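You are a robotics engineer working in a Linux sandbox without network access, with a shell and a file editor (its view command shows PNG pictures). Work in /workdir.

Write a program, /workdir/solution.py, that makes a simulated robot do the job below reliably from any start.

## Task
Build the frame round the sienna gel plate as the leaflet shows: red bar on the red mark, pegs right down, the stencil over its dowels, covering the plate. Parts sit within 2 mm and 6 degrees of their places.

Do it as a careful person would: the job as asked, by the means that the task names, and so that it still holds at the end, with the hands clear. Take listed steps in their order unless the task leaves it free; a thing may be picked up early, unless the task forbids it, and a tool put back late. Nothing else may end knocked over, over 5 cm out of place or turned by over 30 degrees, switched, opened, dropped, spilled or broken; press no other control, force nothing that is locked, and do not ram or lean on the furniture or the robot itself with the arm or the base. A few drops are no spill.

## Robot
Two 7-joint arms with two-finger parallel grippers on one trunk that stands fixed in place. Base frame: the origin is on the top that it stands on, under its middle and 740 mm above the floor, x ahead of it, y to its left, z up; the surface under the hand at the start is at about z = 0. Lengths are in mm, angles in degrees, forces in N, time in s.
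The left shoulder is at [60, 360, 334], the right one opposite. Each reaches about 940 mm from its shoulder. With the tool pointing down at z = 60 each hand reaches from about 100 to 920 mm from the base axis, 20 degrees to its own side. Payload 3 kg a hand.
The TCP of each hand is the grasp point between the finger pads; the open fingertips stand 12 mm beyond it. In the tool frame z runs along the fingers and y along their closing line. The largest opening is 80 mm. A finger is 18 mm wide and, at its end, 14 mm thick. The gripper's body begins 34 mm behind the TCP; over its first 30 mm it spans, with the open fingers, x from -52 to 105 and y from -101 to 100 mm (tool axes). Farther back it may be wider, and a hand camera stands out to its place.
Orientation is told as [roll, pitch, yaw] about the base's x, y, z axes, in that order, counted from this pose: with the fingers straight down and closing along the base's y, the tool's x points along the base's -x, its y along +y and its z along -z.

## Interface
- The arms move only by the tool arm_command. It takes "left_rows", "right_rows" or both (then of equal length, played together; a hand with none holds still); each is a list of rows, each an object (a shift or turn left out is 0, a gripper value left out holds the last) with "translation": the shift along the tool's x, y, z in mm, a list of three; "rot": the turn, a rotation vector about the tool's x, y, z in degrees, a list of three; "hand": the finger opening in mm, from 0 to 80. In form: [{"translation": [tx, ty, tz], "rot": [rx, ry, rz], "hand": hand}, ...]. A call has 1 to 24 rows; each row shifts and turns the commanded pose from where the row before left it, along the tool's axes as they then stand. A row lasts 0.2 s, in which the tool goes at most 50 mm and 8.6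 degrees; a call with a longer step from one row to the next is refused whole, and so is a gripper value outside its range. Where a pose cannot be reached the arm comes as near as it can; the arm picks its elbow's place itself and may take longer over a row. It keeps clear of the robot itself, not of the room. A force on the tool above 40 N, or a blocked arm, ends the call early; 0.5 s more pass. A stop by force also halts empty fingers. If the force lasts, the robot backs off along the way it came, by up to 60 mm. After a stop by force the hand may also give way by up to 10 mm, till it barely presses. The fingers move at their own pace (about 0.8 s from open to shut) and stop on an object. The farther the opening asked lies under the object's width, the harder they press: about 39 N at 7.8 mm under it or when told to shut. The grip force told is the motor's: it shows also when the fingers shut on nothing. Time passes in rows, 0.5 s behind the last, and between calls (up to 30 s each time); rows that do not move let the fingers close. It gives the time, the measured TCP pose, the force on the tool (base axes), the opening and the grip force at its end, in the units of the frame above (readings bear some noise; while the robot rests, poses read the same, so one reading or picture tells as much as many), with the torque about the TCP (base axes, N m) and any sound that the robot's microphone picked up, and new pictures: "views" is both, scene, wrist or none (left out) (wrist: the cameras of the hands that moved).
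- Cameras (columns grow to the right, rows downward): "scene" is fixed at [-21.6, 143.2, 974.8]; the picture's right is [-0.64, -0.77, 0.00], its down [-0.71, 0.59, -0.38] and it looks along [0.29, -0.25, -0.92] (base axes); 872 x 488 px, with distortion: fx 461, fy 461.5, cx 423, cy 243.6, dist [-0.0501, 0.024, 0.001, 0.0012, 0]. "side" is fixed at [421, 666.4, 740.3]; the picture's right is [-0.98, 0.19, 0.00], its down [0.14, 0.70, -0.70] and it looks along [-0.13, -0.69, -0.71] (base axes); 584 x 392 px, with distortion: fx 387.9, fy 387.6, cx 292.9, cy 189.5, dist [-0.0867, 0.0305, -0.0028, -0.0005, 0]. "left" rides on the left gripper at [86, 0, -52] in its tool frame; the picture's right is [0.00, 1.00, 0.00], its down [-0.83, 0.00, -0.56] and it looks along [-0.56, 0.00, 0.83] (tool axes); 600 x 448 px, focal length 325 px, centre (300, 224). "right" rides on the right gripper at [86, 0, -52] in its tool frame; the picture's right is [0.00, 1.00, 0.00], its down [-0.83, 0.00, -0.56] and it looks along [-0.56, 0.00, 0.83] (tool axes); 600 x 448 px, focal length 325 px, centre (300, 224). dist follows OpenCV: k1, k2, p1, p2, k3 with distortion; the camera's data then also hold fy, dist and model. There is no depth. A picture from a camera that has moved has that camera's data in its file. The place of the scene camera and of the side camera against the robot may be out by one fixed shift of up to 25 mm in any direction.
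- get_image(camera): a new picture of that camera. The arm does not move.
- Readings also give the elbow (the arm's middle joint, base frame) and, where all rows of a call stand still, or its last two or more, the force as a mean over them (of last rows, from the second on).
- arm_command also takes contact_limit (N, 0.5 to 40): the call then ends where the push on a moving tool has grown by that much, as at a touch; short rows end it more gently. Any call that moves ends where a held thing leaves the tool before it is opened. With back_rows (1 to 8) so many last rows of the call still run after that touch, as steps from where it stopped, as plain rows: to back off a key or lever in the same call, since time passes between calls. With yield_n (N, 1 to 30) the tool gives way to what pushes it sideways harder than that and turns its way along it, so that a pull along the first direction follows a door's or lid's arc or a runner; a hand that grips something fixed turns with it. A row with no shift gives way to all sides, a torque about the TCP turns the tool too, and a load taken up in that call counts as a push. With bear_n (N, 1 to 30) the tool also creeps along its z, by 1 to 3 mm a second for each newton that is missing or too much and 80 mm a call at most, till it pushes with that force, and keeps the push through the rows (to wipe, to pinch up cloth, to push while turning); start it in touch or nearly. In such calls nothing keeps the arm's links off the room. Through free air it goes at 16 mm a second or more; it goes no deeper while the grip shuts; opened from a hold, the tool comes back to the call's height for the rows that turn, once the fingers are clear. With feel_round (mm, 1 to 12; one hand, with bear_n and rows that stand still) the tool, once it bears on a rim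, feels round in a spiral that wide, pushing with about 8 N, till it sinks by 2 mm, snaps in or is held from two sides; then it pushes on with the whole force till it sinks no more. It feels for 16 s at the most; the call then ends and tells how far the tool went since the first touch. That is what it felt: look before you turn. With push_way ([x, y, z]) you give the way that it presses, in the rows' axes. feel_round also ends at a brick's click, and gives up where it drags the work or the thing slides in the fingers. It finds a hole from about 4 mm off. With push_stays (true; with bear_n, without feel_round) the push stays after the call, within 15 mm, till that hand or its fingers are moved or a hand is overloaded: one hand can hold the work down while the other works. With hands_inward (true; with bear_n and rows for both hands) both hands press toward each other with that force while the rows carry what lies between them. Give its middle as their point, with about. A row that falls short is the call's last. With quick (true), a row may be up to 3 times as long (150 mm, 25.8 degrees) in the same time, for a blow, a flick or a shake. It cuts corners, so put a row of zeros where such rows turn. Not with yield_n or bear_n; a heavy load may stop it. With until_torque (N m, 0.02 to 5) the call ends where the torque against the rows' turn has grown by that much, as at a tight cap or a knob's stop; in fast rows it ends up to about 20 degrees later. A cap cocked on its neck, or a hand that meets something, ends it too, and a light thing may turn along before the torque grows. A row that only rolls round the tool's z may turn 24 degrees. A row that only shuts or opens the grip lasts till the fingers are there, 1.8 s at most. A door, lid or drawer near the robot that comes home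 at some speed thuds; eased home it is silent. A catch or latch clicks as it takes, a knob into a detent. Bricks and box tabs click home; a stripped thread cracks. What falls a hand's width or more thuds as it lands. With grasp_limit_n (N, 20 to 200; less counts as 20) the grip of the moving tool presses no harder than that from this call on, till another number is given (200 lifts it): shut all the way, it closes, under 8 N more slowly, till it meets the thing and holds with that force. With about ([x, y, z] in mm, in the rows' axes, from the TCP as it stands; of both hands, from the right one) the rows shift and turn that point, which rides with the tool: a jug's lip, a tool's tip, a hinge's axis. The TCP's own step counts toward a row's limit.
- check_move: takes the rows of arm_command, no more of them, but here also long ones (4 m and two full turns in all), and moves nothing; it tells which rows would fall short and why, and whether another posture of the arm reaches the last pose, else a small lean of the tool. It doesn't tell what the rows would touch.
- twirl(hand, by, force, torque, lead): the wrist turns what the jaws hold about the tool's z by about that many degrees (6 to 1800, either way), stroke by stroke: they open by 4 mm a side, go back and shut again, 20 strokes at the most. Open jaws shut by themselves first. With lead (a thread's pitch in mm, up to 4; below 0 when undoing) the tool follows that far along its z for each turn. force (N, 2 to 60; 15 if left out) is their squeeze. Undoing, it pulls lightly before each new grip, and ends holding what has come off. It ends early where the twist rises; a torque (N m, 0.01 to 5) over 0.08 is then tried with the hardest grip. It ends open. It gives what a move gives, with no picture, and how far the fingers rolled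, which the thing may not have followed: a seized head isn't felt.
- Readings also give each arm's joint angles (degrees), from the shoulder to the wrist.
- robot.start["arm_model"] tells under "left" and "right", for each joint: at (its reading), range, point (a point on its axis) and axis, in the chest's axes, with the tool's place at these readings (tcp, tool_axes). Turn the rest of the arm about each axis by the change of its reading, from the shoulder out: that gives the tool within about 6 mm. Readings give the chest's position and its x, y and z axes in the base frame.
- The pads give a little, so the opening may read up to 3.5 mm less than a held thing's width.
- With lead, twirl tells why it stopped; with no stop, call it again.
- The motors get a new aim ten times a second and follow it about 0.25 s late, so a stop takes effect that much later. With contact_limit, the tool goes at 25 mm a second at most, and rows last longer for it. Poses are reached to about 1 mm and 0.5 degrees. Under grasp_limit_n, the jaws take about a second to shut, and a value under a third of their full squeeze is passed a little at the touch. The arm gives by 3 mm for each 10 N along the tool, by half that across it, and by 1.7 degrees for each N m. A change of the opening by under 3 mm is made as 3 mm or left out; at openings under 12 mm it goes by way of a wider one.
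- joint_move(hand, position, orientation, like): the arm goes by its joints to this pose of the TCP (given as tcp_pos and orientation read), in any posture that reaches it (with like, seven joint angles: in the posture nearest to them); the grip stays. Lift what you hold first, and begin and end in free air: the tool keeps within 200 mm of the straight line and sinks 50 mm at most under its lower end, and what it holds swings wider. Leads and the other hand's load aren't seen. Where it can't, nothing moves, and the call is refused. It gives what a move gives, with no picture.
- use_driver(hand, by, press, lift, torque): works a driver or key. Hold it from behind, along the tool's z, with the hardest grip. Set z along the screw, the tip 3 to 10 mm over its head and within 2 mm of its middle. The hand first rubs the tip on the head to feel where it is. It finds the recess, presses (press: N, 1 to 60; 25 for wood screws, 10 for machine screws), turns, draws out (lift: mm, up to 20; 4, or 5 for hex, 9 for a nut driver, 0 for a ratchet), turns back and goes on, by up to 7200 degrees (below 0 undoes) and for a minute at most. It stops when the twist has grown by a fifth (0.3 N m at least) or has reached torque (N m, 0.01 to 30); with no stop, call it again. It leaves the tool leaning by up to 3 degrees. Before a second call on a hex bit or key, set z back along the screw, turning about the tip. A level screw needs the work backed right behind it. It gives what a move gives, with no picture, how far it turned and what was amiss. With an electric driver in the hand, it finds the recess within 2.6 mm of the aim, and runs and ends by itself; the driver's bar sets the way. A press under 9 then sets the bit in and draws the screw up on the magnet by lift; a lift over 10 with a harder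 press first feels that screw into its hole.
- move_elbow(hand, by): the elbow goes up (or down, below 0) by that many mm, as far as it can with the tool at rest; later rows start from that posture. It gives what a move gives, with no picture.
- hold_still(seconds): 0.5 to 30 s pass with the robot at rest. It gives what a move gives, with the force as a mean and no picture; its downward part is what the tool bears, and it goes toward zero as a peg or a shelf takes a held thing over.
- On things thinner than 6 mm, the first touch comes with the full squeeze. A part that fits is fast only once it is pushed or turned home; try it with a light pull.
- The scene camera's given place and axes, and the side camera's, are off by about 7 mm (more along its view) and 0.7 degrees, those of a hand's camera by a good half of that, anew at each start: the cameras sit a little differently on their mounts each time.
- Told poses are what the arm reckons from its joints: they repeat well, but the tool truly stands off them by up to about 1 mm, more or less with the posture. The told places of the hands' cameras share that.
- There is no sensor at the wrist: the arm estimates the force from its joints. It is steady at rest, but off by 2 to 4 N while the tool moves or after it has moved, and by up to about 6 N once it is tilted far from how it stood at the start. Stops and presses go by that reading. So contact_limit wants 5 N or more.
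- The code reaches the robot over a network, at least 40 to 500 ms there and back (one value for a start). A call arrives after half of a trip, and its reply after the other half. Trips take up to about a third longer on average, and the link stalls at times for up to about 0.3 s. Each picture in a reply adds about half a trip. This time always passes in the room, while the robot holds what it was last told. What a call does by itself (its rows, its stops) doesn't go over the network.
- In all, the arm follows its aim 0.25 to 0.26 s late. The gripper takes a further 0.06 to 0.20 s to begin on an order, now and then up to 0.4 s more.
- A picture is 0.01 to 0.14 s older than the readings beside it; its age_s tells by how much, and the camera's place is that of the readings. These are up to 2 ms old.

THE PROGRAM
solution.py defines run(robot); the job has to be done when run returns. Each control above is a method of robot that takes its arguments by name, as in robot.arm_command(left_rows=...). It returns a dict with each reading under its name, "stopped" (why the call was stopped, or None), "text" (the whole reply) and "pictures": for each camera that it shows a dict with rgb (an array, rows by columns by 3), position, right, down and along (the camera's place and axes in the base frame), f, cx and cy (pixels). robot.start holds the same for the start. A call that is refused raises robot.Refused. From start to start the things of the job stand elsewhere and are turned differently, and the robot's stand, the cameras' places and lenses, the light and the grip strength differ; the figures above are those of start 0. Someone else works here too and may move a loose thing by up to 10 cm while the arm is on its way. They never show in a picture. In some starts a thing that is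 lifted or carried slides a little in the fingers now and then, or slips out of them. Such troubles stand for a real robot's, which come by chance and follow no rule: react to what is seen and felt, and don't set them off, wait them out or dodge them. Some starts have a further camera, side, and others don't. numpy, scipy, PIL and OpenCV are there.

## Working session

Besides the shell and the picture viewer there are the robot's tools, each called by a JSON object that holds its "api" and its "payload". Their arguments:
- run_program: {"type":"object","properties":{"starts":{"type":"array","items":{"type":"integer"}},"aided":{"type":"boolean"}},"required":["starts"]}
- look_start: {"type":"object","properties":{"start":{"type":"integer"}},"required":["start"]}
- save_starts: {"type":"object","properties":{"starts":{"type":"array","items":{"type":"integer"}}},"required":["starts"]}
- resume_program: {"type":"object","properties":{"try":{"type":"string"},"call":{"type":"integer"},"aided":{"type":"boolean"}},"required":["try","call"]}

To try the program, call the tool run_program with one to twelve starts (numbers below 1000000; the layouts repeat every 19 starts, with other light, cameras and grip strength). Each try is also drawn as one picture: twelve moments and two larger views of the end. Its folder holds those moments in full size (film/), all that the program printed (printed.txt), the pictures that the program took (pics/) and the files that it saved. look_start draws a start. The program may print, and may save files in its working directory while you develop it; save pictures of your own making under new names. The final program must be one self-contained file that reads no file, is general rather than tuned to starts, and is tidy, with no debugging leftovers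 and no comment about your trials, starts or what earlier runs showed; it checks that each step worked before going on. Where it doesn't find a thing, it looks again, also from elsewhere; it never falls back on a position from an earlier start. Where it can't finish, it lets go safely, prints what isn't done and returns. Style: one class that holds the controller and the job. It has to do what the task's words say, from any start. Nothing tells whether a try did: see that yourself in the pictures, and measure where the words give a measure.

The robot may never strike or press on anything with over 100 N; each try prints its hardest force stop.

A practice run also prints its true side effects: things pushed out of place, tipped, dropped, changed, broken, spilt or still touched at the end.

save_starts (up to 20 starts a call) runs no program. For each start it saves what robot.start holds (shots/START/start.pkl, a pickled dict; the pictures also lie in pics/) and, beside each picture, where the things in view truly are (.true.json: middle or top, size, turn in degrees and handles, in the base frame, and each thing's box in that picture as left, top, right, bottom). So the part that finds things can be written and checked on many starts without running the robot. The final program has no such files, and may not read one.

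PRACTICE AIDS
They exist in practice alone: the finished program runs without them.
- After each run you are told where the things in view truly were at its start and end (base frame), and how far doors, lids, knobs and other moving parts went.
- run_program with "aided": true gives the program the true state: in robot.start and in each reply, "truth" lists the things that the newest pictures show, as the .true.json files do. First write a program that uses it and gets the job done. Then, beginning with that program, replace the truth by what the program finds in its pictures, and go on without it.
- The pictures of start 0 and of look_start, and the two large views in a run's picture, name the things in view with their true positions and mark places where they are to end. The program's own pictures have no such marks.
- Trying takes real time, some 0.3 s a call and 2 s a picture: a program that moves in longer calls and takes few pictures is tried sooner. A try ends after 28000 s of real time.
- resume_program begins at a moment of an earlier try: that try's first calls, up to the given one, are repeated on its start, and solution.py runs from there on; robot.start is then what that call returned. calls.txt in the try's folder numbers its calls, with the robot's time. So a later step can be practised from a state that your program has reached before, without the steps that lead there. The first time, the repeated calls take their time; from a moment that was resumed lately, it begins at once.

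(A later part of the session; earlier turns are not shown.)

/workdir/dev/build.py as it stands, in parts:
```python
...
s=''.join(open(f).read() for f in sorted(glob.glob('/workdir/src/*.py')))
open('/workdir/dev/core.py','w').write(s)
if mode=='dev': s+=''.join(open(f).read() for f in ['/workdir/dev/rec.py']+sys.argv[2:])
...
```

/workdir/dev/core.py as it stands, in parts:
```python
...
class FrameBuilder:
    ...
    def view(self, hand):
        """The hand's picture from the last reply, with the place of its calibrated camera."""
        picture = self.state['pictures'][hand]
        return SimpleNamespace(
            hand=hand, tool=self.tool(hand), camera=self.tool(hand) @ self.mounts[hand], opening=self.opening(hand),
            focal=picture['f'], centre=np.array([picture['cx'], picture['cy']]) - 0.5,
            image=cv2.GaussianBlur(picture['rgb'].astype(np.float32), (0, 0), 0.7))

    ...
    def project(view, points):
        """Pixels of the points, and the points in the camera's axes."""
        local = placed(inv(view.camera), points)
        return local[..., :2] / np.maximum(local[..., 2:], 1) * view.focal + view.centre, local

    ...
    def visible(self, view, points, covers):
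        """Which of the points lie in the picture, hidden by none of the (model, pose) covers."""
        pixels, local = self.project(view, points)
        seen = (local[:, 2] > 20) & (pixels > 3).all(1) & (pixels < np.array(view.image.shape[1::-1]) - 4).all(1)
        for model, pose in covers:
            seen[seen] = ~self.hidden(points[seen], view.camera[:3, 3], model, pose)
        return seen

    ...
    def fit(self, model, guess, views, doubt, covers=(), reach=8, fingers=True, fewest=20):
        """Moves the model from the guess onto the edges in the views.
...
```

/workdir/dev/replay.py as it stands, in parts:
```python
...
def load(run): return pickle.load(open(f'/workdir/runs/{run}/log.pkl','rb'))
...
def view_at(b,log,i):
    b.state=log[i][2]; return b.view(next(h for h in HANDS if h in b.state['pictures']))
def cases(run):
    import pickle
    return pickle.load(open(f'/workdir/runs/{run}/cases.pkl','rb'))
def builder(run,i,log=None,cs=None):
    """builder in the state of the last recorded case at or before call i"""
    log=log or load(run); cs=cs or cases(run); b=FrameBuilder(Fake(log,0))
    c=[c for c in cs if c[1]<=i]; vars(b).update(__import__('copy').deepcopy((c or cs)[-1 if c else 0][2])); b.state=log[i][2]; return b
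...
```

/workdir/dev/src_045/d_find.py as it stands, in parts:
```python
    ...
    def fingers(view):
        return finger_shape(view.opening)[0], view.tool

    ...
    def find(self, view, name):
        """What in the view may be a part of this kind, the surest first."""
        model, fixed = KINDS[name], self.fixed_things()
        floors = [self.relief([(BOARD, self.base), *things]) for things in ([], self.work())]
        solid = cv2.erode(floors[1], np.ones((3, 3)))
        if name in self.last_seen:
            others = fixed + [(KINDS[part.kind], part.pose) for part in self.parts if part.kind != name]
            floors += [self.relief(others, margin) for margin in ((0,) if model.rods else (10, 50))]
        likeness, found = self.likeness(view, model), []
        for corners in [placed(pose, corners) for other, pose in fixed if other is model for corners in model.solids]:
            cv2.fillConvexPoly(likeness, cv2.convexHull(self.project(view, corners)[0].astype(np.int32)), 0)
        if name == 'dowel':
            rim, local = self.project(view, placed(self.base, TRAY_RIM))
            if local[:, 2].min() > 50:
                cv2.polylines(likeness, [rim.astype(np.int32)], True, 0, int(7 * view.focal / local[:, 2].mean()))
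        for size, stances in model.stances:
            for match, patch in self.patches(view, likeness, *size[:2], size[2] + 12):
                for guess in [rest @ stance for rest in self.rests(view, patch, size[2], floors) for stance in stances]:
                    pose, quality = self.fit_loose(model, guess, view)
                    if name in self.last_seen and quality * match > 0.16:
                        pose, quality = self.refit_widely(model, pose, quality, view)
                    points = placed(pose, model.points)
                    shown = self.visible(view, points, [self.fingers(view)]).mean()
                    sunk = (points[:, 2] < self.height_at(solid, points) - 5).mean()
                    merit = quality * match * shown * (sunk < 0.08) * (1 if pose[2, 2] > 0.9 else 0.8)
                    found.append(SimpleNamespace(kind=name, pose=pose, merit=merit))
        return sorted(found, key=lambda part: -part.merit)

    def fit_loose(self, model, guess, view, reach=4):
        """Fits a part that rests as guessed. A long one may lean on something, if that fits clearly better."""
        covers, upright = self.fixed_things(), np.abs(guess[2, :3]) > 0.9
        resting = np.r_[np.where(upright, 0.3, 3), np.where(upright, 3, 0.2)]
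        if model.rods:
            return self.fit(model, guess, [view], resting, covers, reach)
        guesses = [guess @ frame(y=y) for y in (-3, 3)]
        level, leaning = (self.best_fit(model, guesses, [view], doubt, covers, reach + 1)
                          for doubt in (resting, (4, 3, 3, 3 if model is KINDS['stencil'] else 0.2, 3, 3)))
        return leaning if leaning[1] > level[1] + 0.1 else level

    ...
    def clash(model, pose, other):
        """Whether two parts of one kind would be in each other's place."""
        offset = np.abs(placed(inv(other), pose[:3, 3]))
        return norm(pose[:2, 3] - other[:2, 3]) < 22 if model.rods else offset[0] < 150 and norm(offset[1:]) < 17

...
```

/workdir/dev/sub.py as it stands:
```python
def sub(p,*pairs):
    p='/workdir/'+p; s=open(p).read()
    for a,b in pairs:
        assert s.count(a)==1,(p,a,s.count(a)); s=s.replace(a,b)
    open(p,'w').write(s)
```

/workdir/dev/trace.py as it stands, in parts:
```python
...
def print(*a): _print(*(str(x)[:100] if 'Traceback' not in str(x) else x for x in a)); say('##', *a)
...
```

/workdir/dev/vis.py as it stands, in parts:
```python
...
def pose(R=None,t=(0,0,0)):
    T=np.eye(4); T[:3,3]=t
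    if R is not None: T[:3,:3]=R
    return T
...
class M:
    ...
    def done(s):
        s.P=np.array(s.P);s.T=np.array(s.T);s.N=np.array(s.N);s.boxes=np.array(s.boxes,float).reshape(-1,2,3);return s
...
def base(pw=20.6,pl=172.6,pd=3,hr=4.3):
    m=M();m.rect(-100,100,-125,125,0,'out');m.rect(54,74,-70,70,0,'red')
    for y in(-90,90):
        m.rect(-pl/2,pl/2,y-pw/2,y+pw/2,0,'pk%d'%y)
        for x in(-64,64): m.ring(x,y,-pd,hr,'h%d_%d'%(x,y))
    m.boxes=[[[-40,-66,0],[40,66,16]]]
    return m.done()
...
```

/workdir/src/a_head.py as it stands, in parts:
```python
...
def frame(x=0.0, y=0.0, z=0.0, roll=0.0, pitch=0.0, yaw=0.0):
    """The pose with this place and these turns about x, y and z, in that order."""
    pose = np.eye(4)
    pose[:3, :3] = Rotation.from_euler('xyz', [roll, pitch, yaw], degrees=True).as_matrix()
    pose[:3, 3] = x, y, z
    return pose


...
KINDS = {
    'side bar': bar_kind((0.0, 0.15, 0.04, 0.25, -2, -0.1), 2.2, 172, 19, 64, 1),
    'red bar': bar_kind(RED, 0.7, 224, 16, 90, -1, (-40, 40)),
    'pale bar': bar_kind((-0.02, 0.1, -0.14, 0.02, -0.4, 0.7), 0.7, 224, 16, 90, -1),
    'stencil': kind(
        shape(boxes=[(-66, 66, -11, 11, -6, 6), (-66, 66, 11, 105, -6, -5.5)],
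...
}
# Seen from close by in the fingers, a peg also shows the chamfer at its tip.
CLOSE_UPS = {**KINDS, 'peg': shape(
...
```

```bash
cd /workdir; cp -r src dev/src_051; cat > dev/t_lean.py <<'EOF'
"""offline: how well are dropped (tilted or lying) rods found in the logged look-down views?"""
import sys,glob; sys.path.insert(0,'/workdir/dev')
from replay import *
for run in sys.argv[2:]:
    log=load(run); cs=cases(run); done={}
    for i,(n,k,r) in enumerate(log):
        if not i or not r.get('pictures'): continue
        h=next(iter(r['pictures']))
        for t in r.get('truth',[]):
            kind='peg' if 'peg' in t['name'] else 'dowel' if 'dowel' in t['name'] else None
            if not kind or 'tilt' not in t or not 20<t['tilt']<160: continue
            b=builder(run,i,log,cs); v=b.view(h)
            if v.camera[2,2]>-.98 or v.camera[2,3]<200 or v.opening<70 or kind not in b.last_seen: continue
            px=b.project(v,np.array(t['centre']))[0]
            if (np.abs(px-v.centre)>(270,190)).any() or not b.visible(v,np.array([t['centre']]),[b.fingers(v)])[0]: continue
            key=(kind,*np.round(np.array(t['centre'])/6)); done[key]=done.get(key,0)+1
            if done[key]>int(sys.argv[1]): continue
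            f=b.find(v,kind); f=[p for p in f if not any(s.done and s.kind==kind and b.clash(KINDS[kind],p.pose,b.base@s.pose) for s in b.slots)]
            near=[p for p in f if norm(p.pose[:2,3]-t['centre'][:2])<25]; p=near[0] if near else None
            tl=lambda p:np.degrees(np.arccos(p.pose[2,2]))
            print(run[4:],i,kind,np.array(t['centre']).astype(int),t['tilt'],'->',p and 'm%.2f t%.0f err%s'%(p.merit,tl(p),(p.pose[:3,3]-t['centre']).round()),flush=True)
    del log,cs
EOF
python dev/build.py dev dev/trace.py >/dev/null; python dev/t_lean.py 3 051_start124 051_start127 051_start128 051_start131 > /tmp/before.txt
python - <<'EOF'
import sys; sys.path.insert(0,'dev')
from sub import sub
sub('src/a_head.py',('''# Seen from close by''','''# The further stances of a rod that has slipped from the fingers: leaning on a step.
LEANINGS = {
    'peg': [((30, 12, 17), [frame(z=15, pitch=pitch, yaw=yaw) for pitch in (62, 116) for yaw in (0, 180)])],
    'dowel': [((31, 5, 16), [frame(z=12, pitch=68, yaw=yaw) for yaw in (0, 180)])]}
# Seen from close by'''))
sub('src/d_find.py',('''        if name in self.last_seen:
            others''','''        ways = model.stances
        if name in self.last_seen:
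            ways = ways + LEANINGS.get(name, [])
            others'''),('for size, stances in model.stances:','for size, stances in ways:'),
('''np.abs(guess[2, :3]) > 0.9
''','''np.abs(guess[2, :3]) > 0.97
'''),
('''            return self.fit(model, guess, [view], resting, covers, reach)
''','''            return self.fit(model, guess, [view], resting if upright.any() else (1.5, 3, 2, 5, 4, 1), covers, reach)
'''))
EOF
python dev/build.py dev dev/trace.py >/dev/null; python dev/t_lean.py 3 051_start124 051_start127 051_start128 051_start131 > /tmp/after.txt; paste /tmp/before.txt <(sed 's/.*->/ =>/' /tmp/after.txt)
```

```text
start124 388 peg [202 -34  15] 118 -> m0.35 t0 err[-7.  1.  3.]	 => m0.46 t118 err[ 0.  0. -0.]
start124 396 peg [202 -34  15] 118 -> m0.30 t0 err[-7.  1.  3.]	 => m0.48 t118 err[ 0. -0. -0.]
start124 401 peg [202 -34  15] 118 -> m0.34 t82 err[-1. -0.  4.]	 => m0.46 t118 err[-1. -1. -0.]
start127 249 peg [460  43  19] 80 -> m0.39 t82 err[-0. -0. -0.]	 => m0.39 t82 err[-0. -0. -0.]
start127 287 peg [460  43  19] 80 -> m0.48 t82 err[-0. -0. -0.]	 => m0.48 t82 err[-0. -0. -0.]
start127 307 peg [ 255 -141   29] 23 -> m0.46 t0 err[ 0. -5.  1.]	 => m0.46 t0 err[ 0. -5.  1.]
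start127 322 peg [ 255 -141   29] 23 -> m0.54 t0 err[ 0. -6.  1.]	 => m0.54 t0 err[ 0. -6.  1.]
start127 337 peg [ 255 -141   29] 23 -> m0.52 t0 err[ 0. -6.  1.]	 => m0.52 t0 err[ 0. -6.  1.]
start127 371 peg [460  43  19] 80 -> m0.38 t82 err[-0. -1. -0.]	 => m0.38 t82 err[-0. -1. -0.]
start127 476 peg [451 229  19] 80 -> m0.45 t82 err[-1. -0. -0.]	 => m0.45 t82 err[-1. -0. -0.]
start127 484 peg [451 229  19] 80 -> m0.26 t82 err[-0. -4. -0.]	 => m0.35 t61 err[ -2. -10.   8.]
start127 490 peg [451 229  19] 80 -> m0.51 t82 err[-0.  0. -0.]	 => m0.51 t82 err[-0.  0. -0.]
start127 590 peg [ 414 -189   19] 80 -> m0.37 t82 err[ 0. -0. -0.]	 => m0.37 t82 err[ 0. -0. -0.]
start127 636 peg [491 -34  19] 80 -> m0.37 t82 err[-0.  0. -0.]	 => m0.37 t82 err[-0.  0. -0.]
start128 375 peg [ 463 -298   19] 80 -> m0.42 t82 err[ 0.  1. -0.]	 => m0.42 t82 err[ 0.  1. -0.]
start128 443 peg [ 254 -225   26] 49 -> m0.42 t0 err[-1.  7. 16.]	 => m0.42 t0 err[-1.  7. 16.]
start128 455 peg [ 254 -225   26] 49 -> m0.40 t0 err[-1.  9. 15.]	 => m0.40 t0 err[-1.  9. 15.]
start128 467 peg [ 254 -225   26] 49 -> m0.41 t0 err[-2. 10. 16.]	 => m0.41 t0 err[-2. 10. 16.]
start128 502 peg [ 463 -298   19] 80 -> m0.22 t0 err[-11.   6.  10.]	 => m0.22 t0 err[-11.   6.  10.]
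start128 505 peg [ 463 -298   19] 80 -> m0.41 t82 err[ 0.  1. -0.]	 => m0.41 t82 err[ 0.  1. -0.]
start128 629 peg [393 106  19] 80 -> m0.49 t82 err[ 2.  2. -0.]	 => m0.49 t82 err[ 2.  2. -0.]
start128 643 peg [393 106  19] 80 -> m0.44 t82 err[ 0.  0. -0.]	 => m0.44 t82 err[ 0.  0. -0.]
start128 649 peg [393 106  19] 80 -> m0.34 t82 err[ 0. -1.  0.]	 => m0.34 t82 err[ 0. -1.  0.]
start128 696 peg [414  34  28] 63 -> m0.40 t0 err[ 0. -7. 13.]	 => m0.50 t63 err[ 0. -0. -1.]
start128 699 peg [414  34  28] 63 -> m0.40 t82 err[ 0. -1.  3.]	 => m0.46 t63 err[ 1. -0. -1.]
start128 702 peg [414  34  28] 63 -> m0.39 t82 err[ 0.  0. -0.]	 => m0.44 t62 err[ 1. -2. -2.]
start131 417 peg [ 252 -238   32] 41 -> m0.46 t0 err[ 1. -5. -2.]	 => m0.46 t0 err[ 1. -5. -2.]
```

```bash
cd /workdir && ls && wc -l src/*.py && cat src/a_head.py
```

```text
dev
pics
runs
shots
solution.py
src
start0
  233 src/a_head.py
  207 src/b_arm.py
  133 src/c_fit.py
  250 src/d_find.py
  168 src/e_plan.py
  496 src/f_job.py
 1487 total
"""Builds the registration frame round the gel plate, in the order of its leaflet.

Poses are 4 x 4 matrices in the robot's base frame; lengths are in mm and angles in degrees.
"""
from contextlib import suppress
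from functools import cache
from itertools import permutations, product
from types import SimpleNamespace

import cv2
import numpy as np
from numpy.linalg import inv, norm
from scipy.spatial.transform import Rotation

HANDS = {'left': 1, 'right': -1}
FINGERS_DOWN = np.diag([-1.0, 1.0, -1.0, 1.0])
CAMERA_PLACE = np.array([86.0, 0.0, -52.0])
CAMERA_LEAN = 34
TIP = 12.3
CELL = 2
UP = np.array([0.0, 0.0, 1.0])


def frame(x=0.0, y=0.0, z=0.0, roll=0.0, pitch=0.0, yaw=0.0):
    """The pose with this place and these turns about x, y and z, in that order."""
    pose = np.eye(4)
    pose[:3, :3] = Rotation.from_euler('xyz', [roll, pitch, yaw], degrees=True).as_matrix()
    pose[:3, 3] = x, y, z
    return pose


def tool_pose(point, yaw=0.0, pitch=0.0):
    """The tool at this point, turned from the pose with its fingers straight down."""
    return frame(*point, 0, pitch, yaw) @ FINGERS_DOWN


def raised(pose, height):
    return frame(z=height) @ pose


def nudged(pose, shift=(0, 0, 0), turn=(0, 0, 0)):
    """The pose shifted, and turned about its own origin, along the base's axes."""
    result = pose.copy()
    result[:3, :3] = Rotation.from_rotvec(turn, degrees=True).as_matrix() @ pose[:3, :3]
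    result[:3, 3] += shift
    return result


def squared(pose, direction):
    """The pose turned just so far that the nearest of its axes lies along the direction."""
    axis = max([*pose[:3, :3].T, *-pose[:3, :3].T], key=lambda axis: axis @ direction)
    return nudged(pose, turn=unit(np.cross(axis, direction)) * np.degrees(np.arccos(min(1, axis @ direction))))


def gap(start, goal):
    """The shift and the turn that nudge start onto goal."""
    turn = Rotation.from_matrix(goal[:3, :3] @ start[:3, :3].T).as_rotvec(degrees=True)
    return goal[:3, 3] - start[:3, 3], turn


def distance(start, goal):
    """How far two poses are apart, with a degree counted as a millimetre."""
    return norm(np.hstack(gap(start, goal)))


def placed(pose, points):
    """Points that are told in the pose's axes, in the axes that the pose is told in."""
    return np.asarray(points, float) @ pose[:3, :3].T + pose[:3, 3]


def unit(vector):
    return vector / (norm(vector, axis=-1, keepdims=True) + 1e-12)


def heading(vector):
    return np.degrees(np.arctan2(vector[1], vector[0]))


def wrapped(angle, middle=0.0):
    """The same angle, within half a turn of the middle."""
    return (angle - middle + 180) % 360 - 180 + middle


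def rectangle(x0, x1, y0, y1, z):
    corners = [(x0, y0, z), (x1, y0, z), (x1, y1, z), (x0, y1, z)]
    return list(zip(corners, corners[1:] + corners[:1]))


def shape(boxes=(), rods=(), lines=(), rings=(), spacing=3.0):
    """A model: solid boxes (x0, x1, y0, y1, z0, z1) and rods along z (radius, z0, z1), with
    points strung along its straight edges (from, to) and its round ones (x, y, z, radius)."""
    points, tangents = [np.empty((0, 3))], [np.empty((0, 3))]
    for start, end in np.array(lines, float).reshape(-1, 2, 3):
        length = norm(end - start)
        steps = np.linspace(1.5, length - 1.5, max(3, int(length / spacing)))
        points.append(start + np.outer(steps, unit(end - start)))
        tangents.append(np.tile(unit(end - start), (len(steps), 1)))
    angles = np.linspace(0, 2 * np.pi, 24, endpoint=False)
    for x, y, z, radius in rings:
        points.append([x, y, z] + radius * np.c_[np.cos(angles), np.sin(angles), 0 * angles])
        tangents.append(np.c_[-np.sin(angles), np.cos(angles), 0 * angles])
    boxes = np.array(boxes, float).reshape(-1, 3, 2)
    solids = [np.array(list(product(*box))) for box in boxes]
    solids += [np.array([(r * np.cos(a), r * np.sin(a), z) for a in angles for z in ends]) for r, *ends in rods]
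    return SimpleNamespace(points=np.vstack(points), tangents=np.vstack(tangents),
                           boxes=boxes, rods=rods, solids=solids)


def bar_shape(length, height, lap, notch_side, wide_holes=()):
    """A 20 mm wide bar along x with a drilled half lap at +-lap; notch_side is 1 for the top."""
    face, end = notch_side * height / 2, length / 2
    floor = face - notch_side * 8
    stops = [-end, -lap - 10.45, -lap + 10.45, lap - 10.45, lap + 10.45, end]
    spans = list(zip(stops, stops[1:], [face, floor, face, floor, face]))
    profile = [(-end, -face), *((x, z) for x0, x1, z in spans for x in (x0, x1)), (end, -face)]
    lines = [((x, -10, z), (x, 10, z)) for x, z in profile]
    for (x0, z0), (x1, z1) in zip(profile, profile[1:] + profile[:1]):
        lines += [((x0, y, z0), (x1, y, z1)) for y in (-10, 10)]
    rings = [(x, 0, z, 4.1) for x in (-lap, lap) for z in (-face, floor)]
    rings += [(x, 0, z, 6.05) for x in wide_holes for z in (-face, face)]
    boxes = [(-end, end, -10, 10, *sorted((-face, floor)))]
    boxes += [(x0, x1, -10, 10, -height / 2, height / 2) for x0, x1, _ in spans[::2]]
    return shape(boxes, lines=lines, rings=rings)


def finger_shape(opening):
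    """The fingers in the tool's frame. Their edges are where the dark pads meet the white fingers."""
    boxes, lines = [], []
    for side in (1, -1):
        def out(y):
            return side * (opening / 2 + y)
        boxes += [(-11, 11, *sorted((out(-1), out(16))), -7, 12),
                  (-12, 12, *sorted((out(5), out(28))), -34, -4)]
        lines += [((8.8, out(9.4), -6), (8.8, out(9.4), 9)), ((8, out(7.4), -6.4), (-8, out(7.4), -6.4))]
    return shape(boxes), shape(lines=lines, spacing=1)


@cache
def body_points():
    """Points on the gripper's body, camera and wrist, in the tool's frame."""
    camera = (45, -45), (60, -52), (76, -55), (86, -48), (98, -43), (113, -65)
    wrist = [(60 * np.cos(angle), 60 * np.sin(angle)) for angle in np.arange(12) * np.pi / 6]
    return np.array([*product(range(-30, 31, 10), range(-104, 105, 8), (-29,)),
                     *product(range(-54, -30, 8), range(-24, 25, 8), (-39,)),
                     *((x, y, z) for x, z in camera for y in (-16, 0, 16)),
                     *((x, y, z) for x, y in wrist for z in (-110, -190, -270))])


@cache
def hand_points(opening):
    """Points on the whole hand with its fingers this far open, in the tool's frame."""
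    outline = (0, TIP), (5, TIP), (10, TIP), (14.3, TIP), (0, 4), (14.3, 4), (16, -5), (22, -15), (28, -25)
    fingers = [(x, side * (opening / 2 + y), z) for x in (-9, -3, 3, 9) for side in (1, -1) for y, z in outline]
    return np.vstack([fingers, body_points()])


def kind(model, colour, stances, tips=0.0, width=0.0):
    """A kind of thing.

    colour: the ranges of log(red / green) and log(blue / green) against the base's wood, and of
    log(blue) against the surroundings. stances: the ways that it can rest, each as the
    (length, width, height) of the coloured patch seen from above, with its poses about that patch.
    tips: how high above its middle the fingertips hold it. width: what they close on."""
    return SimpleNamespace(**vars(model), colour=np.reshape(colour, (3, 2)), stances=stances, tips=tips, width=width)


def bar_kind(colour, tips, length, height, *details):
    """A kind of bar, which can rest on any of its long faces."""
    rolls = [frame(z=height / 2), frame(z=height / 2, roll=180), frame(z=10, roll=90), frame(z=10, roll=-90)]
    return kind(bar_shape(length, height, *details), colour, [((length, 20, height), rolls)], tips, 20)


# The base's origin is the middle of its top, with x toward the red mark. The bars and the
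# stencil's rail run along their x and the rods along their z; z is up in the finished frame.
RED = (0.45, 1.4, 0.0, 0.5, -2, 0.3)
BASE = kind(
    shape(boxes=[(-100, 100, -125, 125, -12, -3), (-40, 40, -65.5, 65.5, 0, 8), (-38, 38, -63.5, 63.5, 8, 15.5),
                 *((-100, 100, y0, y1, -3, 0) for y0, y1 in ((-125, -100.4), (-79.6, 79.6), (100.4, 125)))],
          lines=[*rectangle(-100, 100, -125, 125, 0), *rectangle(54, 74, -70, 70, 0),
                 *rectangle(-37.7, 37.7, -63.2, 63.2, 16),
                 *rectangle(-86.4, 86.4, 79.6, 100.4, 0), *rectangle(-86.4, 86.4, -100.4, -79.6, 0)],
          rings=[(x, y, -3, 4.1) for x in (-64, 64) for y in (-90, 90)]),
    RED, [((140, 20, 12), [frame(0, -64 * side, 12, yaw=90 * side) for side in (1, -1)])])
TRAY_RIM = [(-39, -64.5, 8), (39, -64.5, 8), (39, 64.5, 8), (-39, 64.5, 8)]
BOARD = shape([(-115, 185, -365, 365, -24, -12)])
FITTINGS = shape([(-88, -62, -345, -155, -12, 8), (-88, -62, 170, 270, -12, -4),
                  *((x, x + 50, y, y + 50, -12, -2) for x in (-110, 60) for y in (-137, 87))])
SURROUNDINGS = shape([*((193 + 15 * step, 410, -225, 225, -24, 21 * step) for step in range(13)),
                      (-130, 130, -630, -440, -24, 37), (-300, 410, -750, -630, -24, 900)])
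ROBOT_ROOM = [(shape([(0, 105, -70, 70, 0, 900)]), frame()),
              *((shape(rods=[(102, 0, 420)]), frame(60, 360 * side)) for side in HANDS.values())]
KINDS = {
    'side bar': bar_kind((0.0, 0.15, 0.04, 0.25, -2, -0.1), 2.2, 172, 19, 64, 1),
    'red bar': bar_kind(RED, 0.7, 224, 16, 90, -1, (-40, 40)),
    'pale bar': bar_kind((-0.02, 0.1, -0.14, 0.02, -0.4, 0.7), 0.7, 224, 16, 90, -1),
    'stencil': kind(
        shape(boxes=[(-66, 66, -11, 11, -6, 6), (-66, 66, 11, 105, -6, -5.5)],
              lines=[*rectangle(-66, 66, -11, 11, 6), *rectangle(-66, 66, -11, 11, -5.5),
                     *rectangle(-66, 66, 11, 105, -5.5)[1:]],
              rings=[(x, 0, z, 6.5) for x in (-40, 40) for z in (-6, 6)]),
        (-0.22, -0.05, 0.15, 0.38, -3, -0.3),
        [((132, 22, 12), [frame(z=z, roll=roll, yaw=yaw) for z, roll in ((6.8, 0), (10, 16)) for yaw in (0, 180)])],
        -2.8, 22),
    'peg': kind(
        shape(rods=[(7.8, 6.8, 17.1), (3.8, -17.1, 6.8)],
              rings=[(0, 0, 17.4, 7.6), (0, 0, 6.5, 7.6), (0, 0, -17.4, 3.1)]),
        (-0.02, 0.3, -2.5, -0.28, -3, 0.3),
        [((15, 15, 35), [frame(z=17.5)]), ((15, 15, 12), [frame(z=17.5, roll=180)]),
         ((35, 11, 9), [frame(z=7, pitch=82, yaw=yaw) for yaw in (0, 180)])],
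        8, 16),
    'dowel': kind(
        shape(rods=[(6, -16.5, 16.5)], rings=[(0, 0, s * z, r) for s in (1, -1) for z, r in ((18, 4.5), (16.5, 6))]),
        (-0.23, -0.08, 0.16, 0.45, 0.27, 3),
        [((9, 9, 36), [frame(z=18)]), ((33, 5, 11), [frame(z=6, pitch=90)])],
        1.2, 12),
}
# The further stances of a rod that has slipped from the fingers: leaning on a step.
LEANINGS = {
    'peg': [((30, 12, 17), [frame(z=15, pitch=pitch, yaw=yaw) for pitch in (62, 116) for yaw in (0, 180)])],
    'dowel': [((31, 5, 16), [frame(z=12, pitch=68, yaw=yaw) for yaw in (0, 180)])]}
# Seen from close by in the fingers, a peg also shows the chamfer at its tip.
CLOSE_UPS = {**KINDS, 'peg': shape(
    rods=[(7.8, 6.8, 17.1), (3.8, -15.8, 6.8)],
    rings=[(0, 0, 17.4, 7.6), (0, 0, 6.5, 7.6), (0, 0, -16, 3.8), (0, 0, -17.2, 2.8)])}
# The parts and their places on the base, in the leaflet's order.
STEPS = [
    *(('side bar', frame(0, y, 6.5)) for y in (-90, 90)),
    ('red bar', frame(64, 0, 8, yaw=90)),
    ('pale bar', frame(-64, 0, 8, yaw=90)),
    *(('peg', frame(x, y, 9.4)) for x, y in ((64, 90), (-64, -90), (-64, 90), (64, -90))),
    *(('dowel', frame(64, y, 18)) for y in (-40, 40)),
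    ('stencil', frame(64, 0, 22.8, yaw=90)),
]
```

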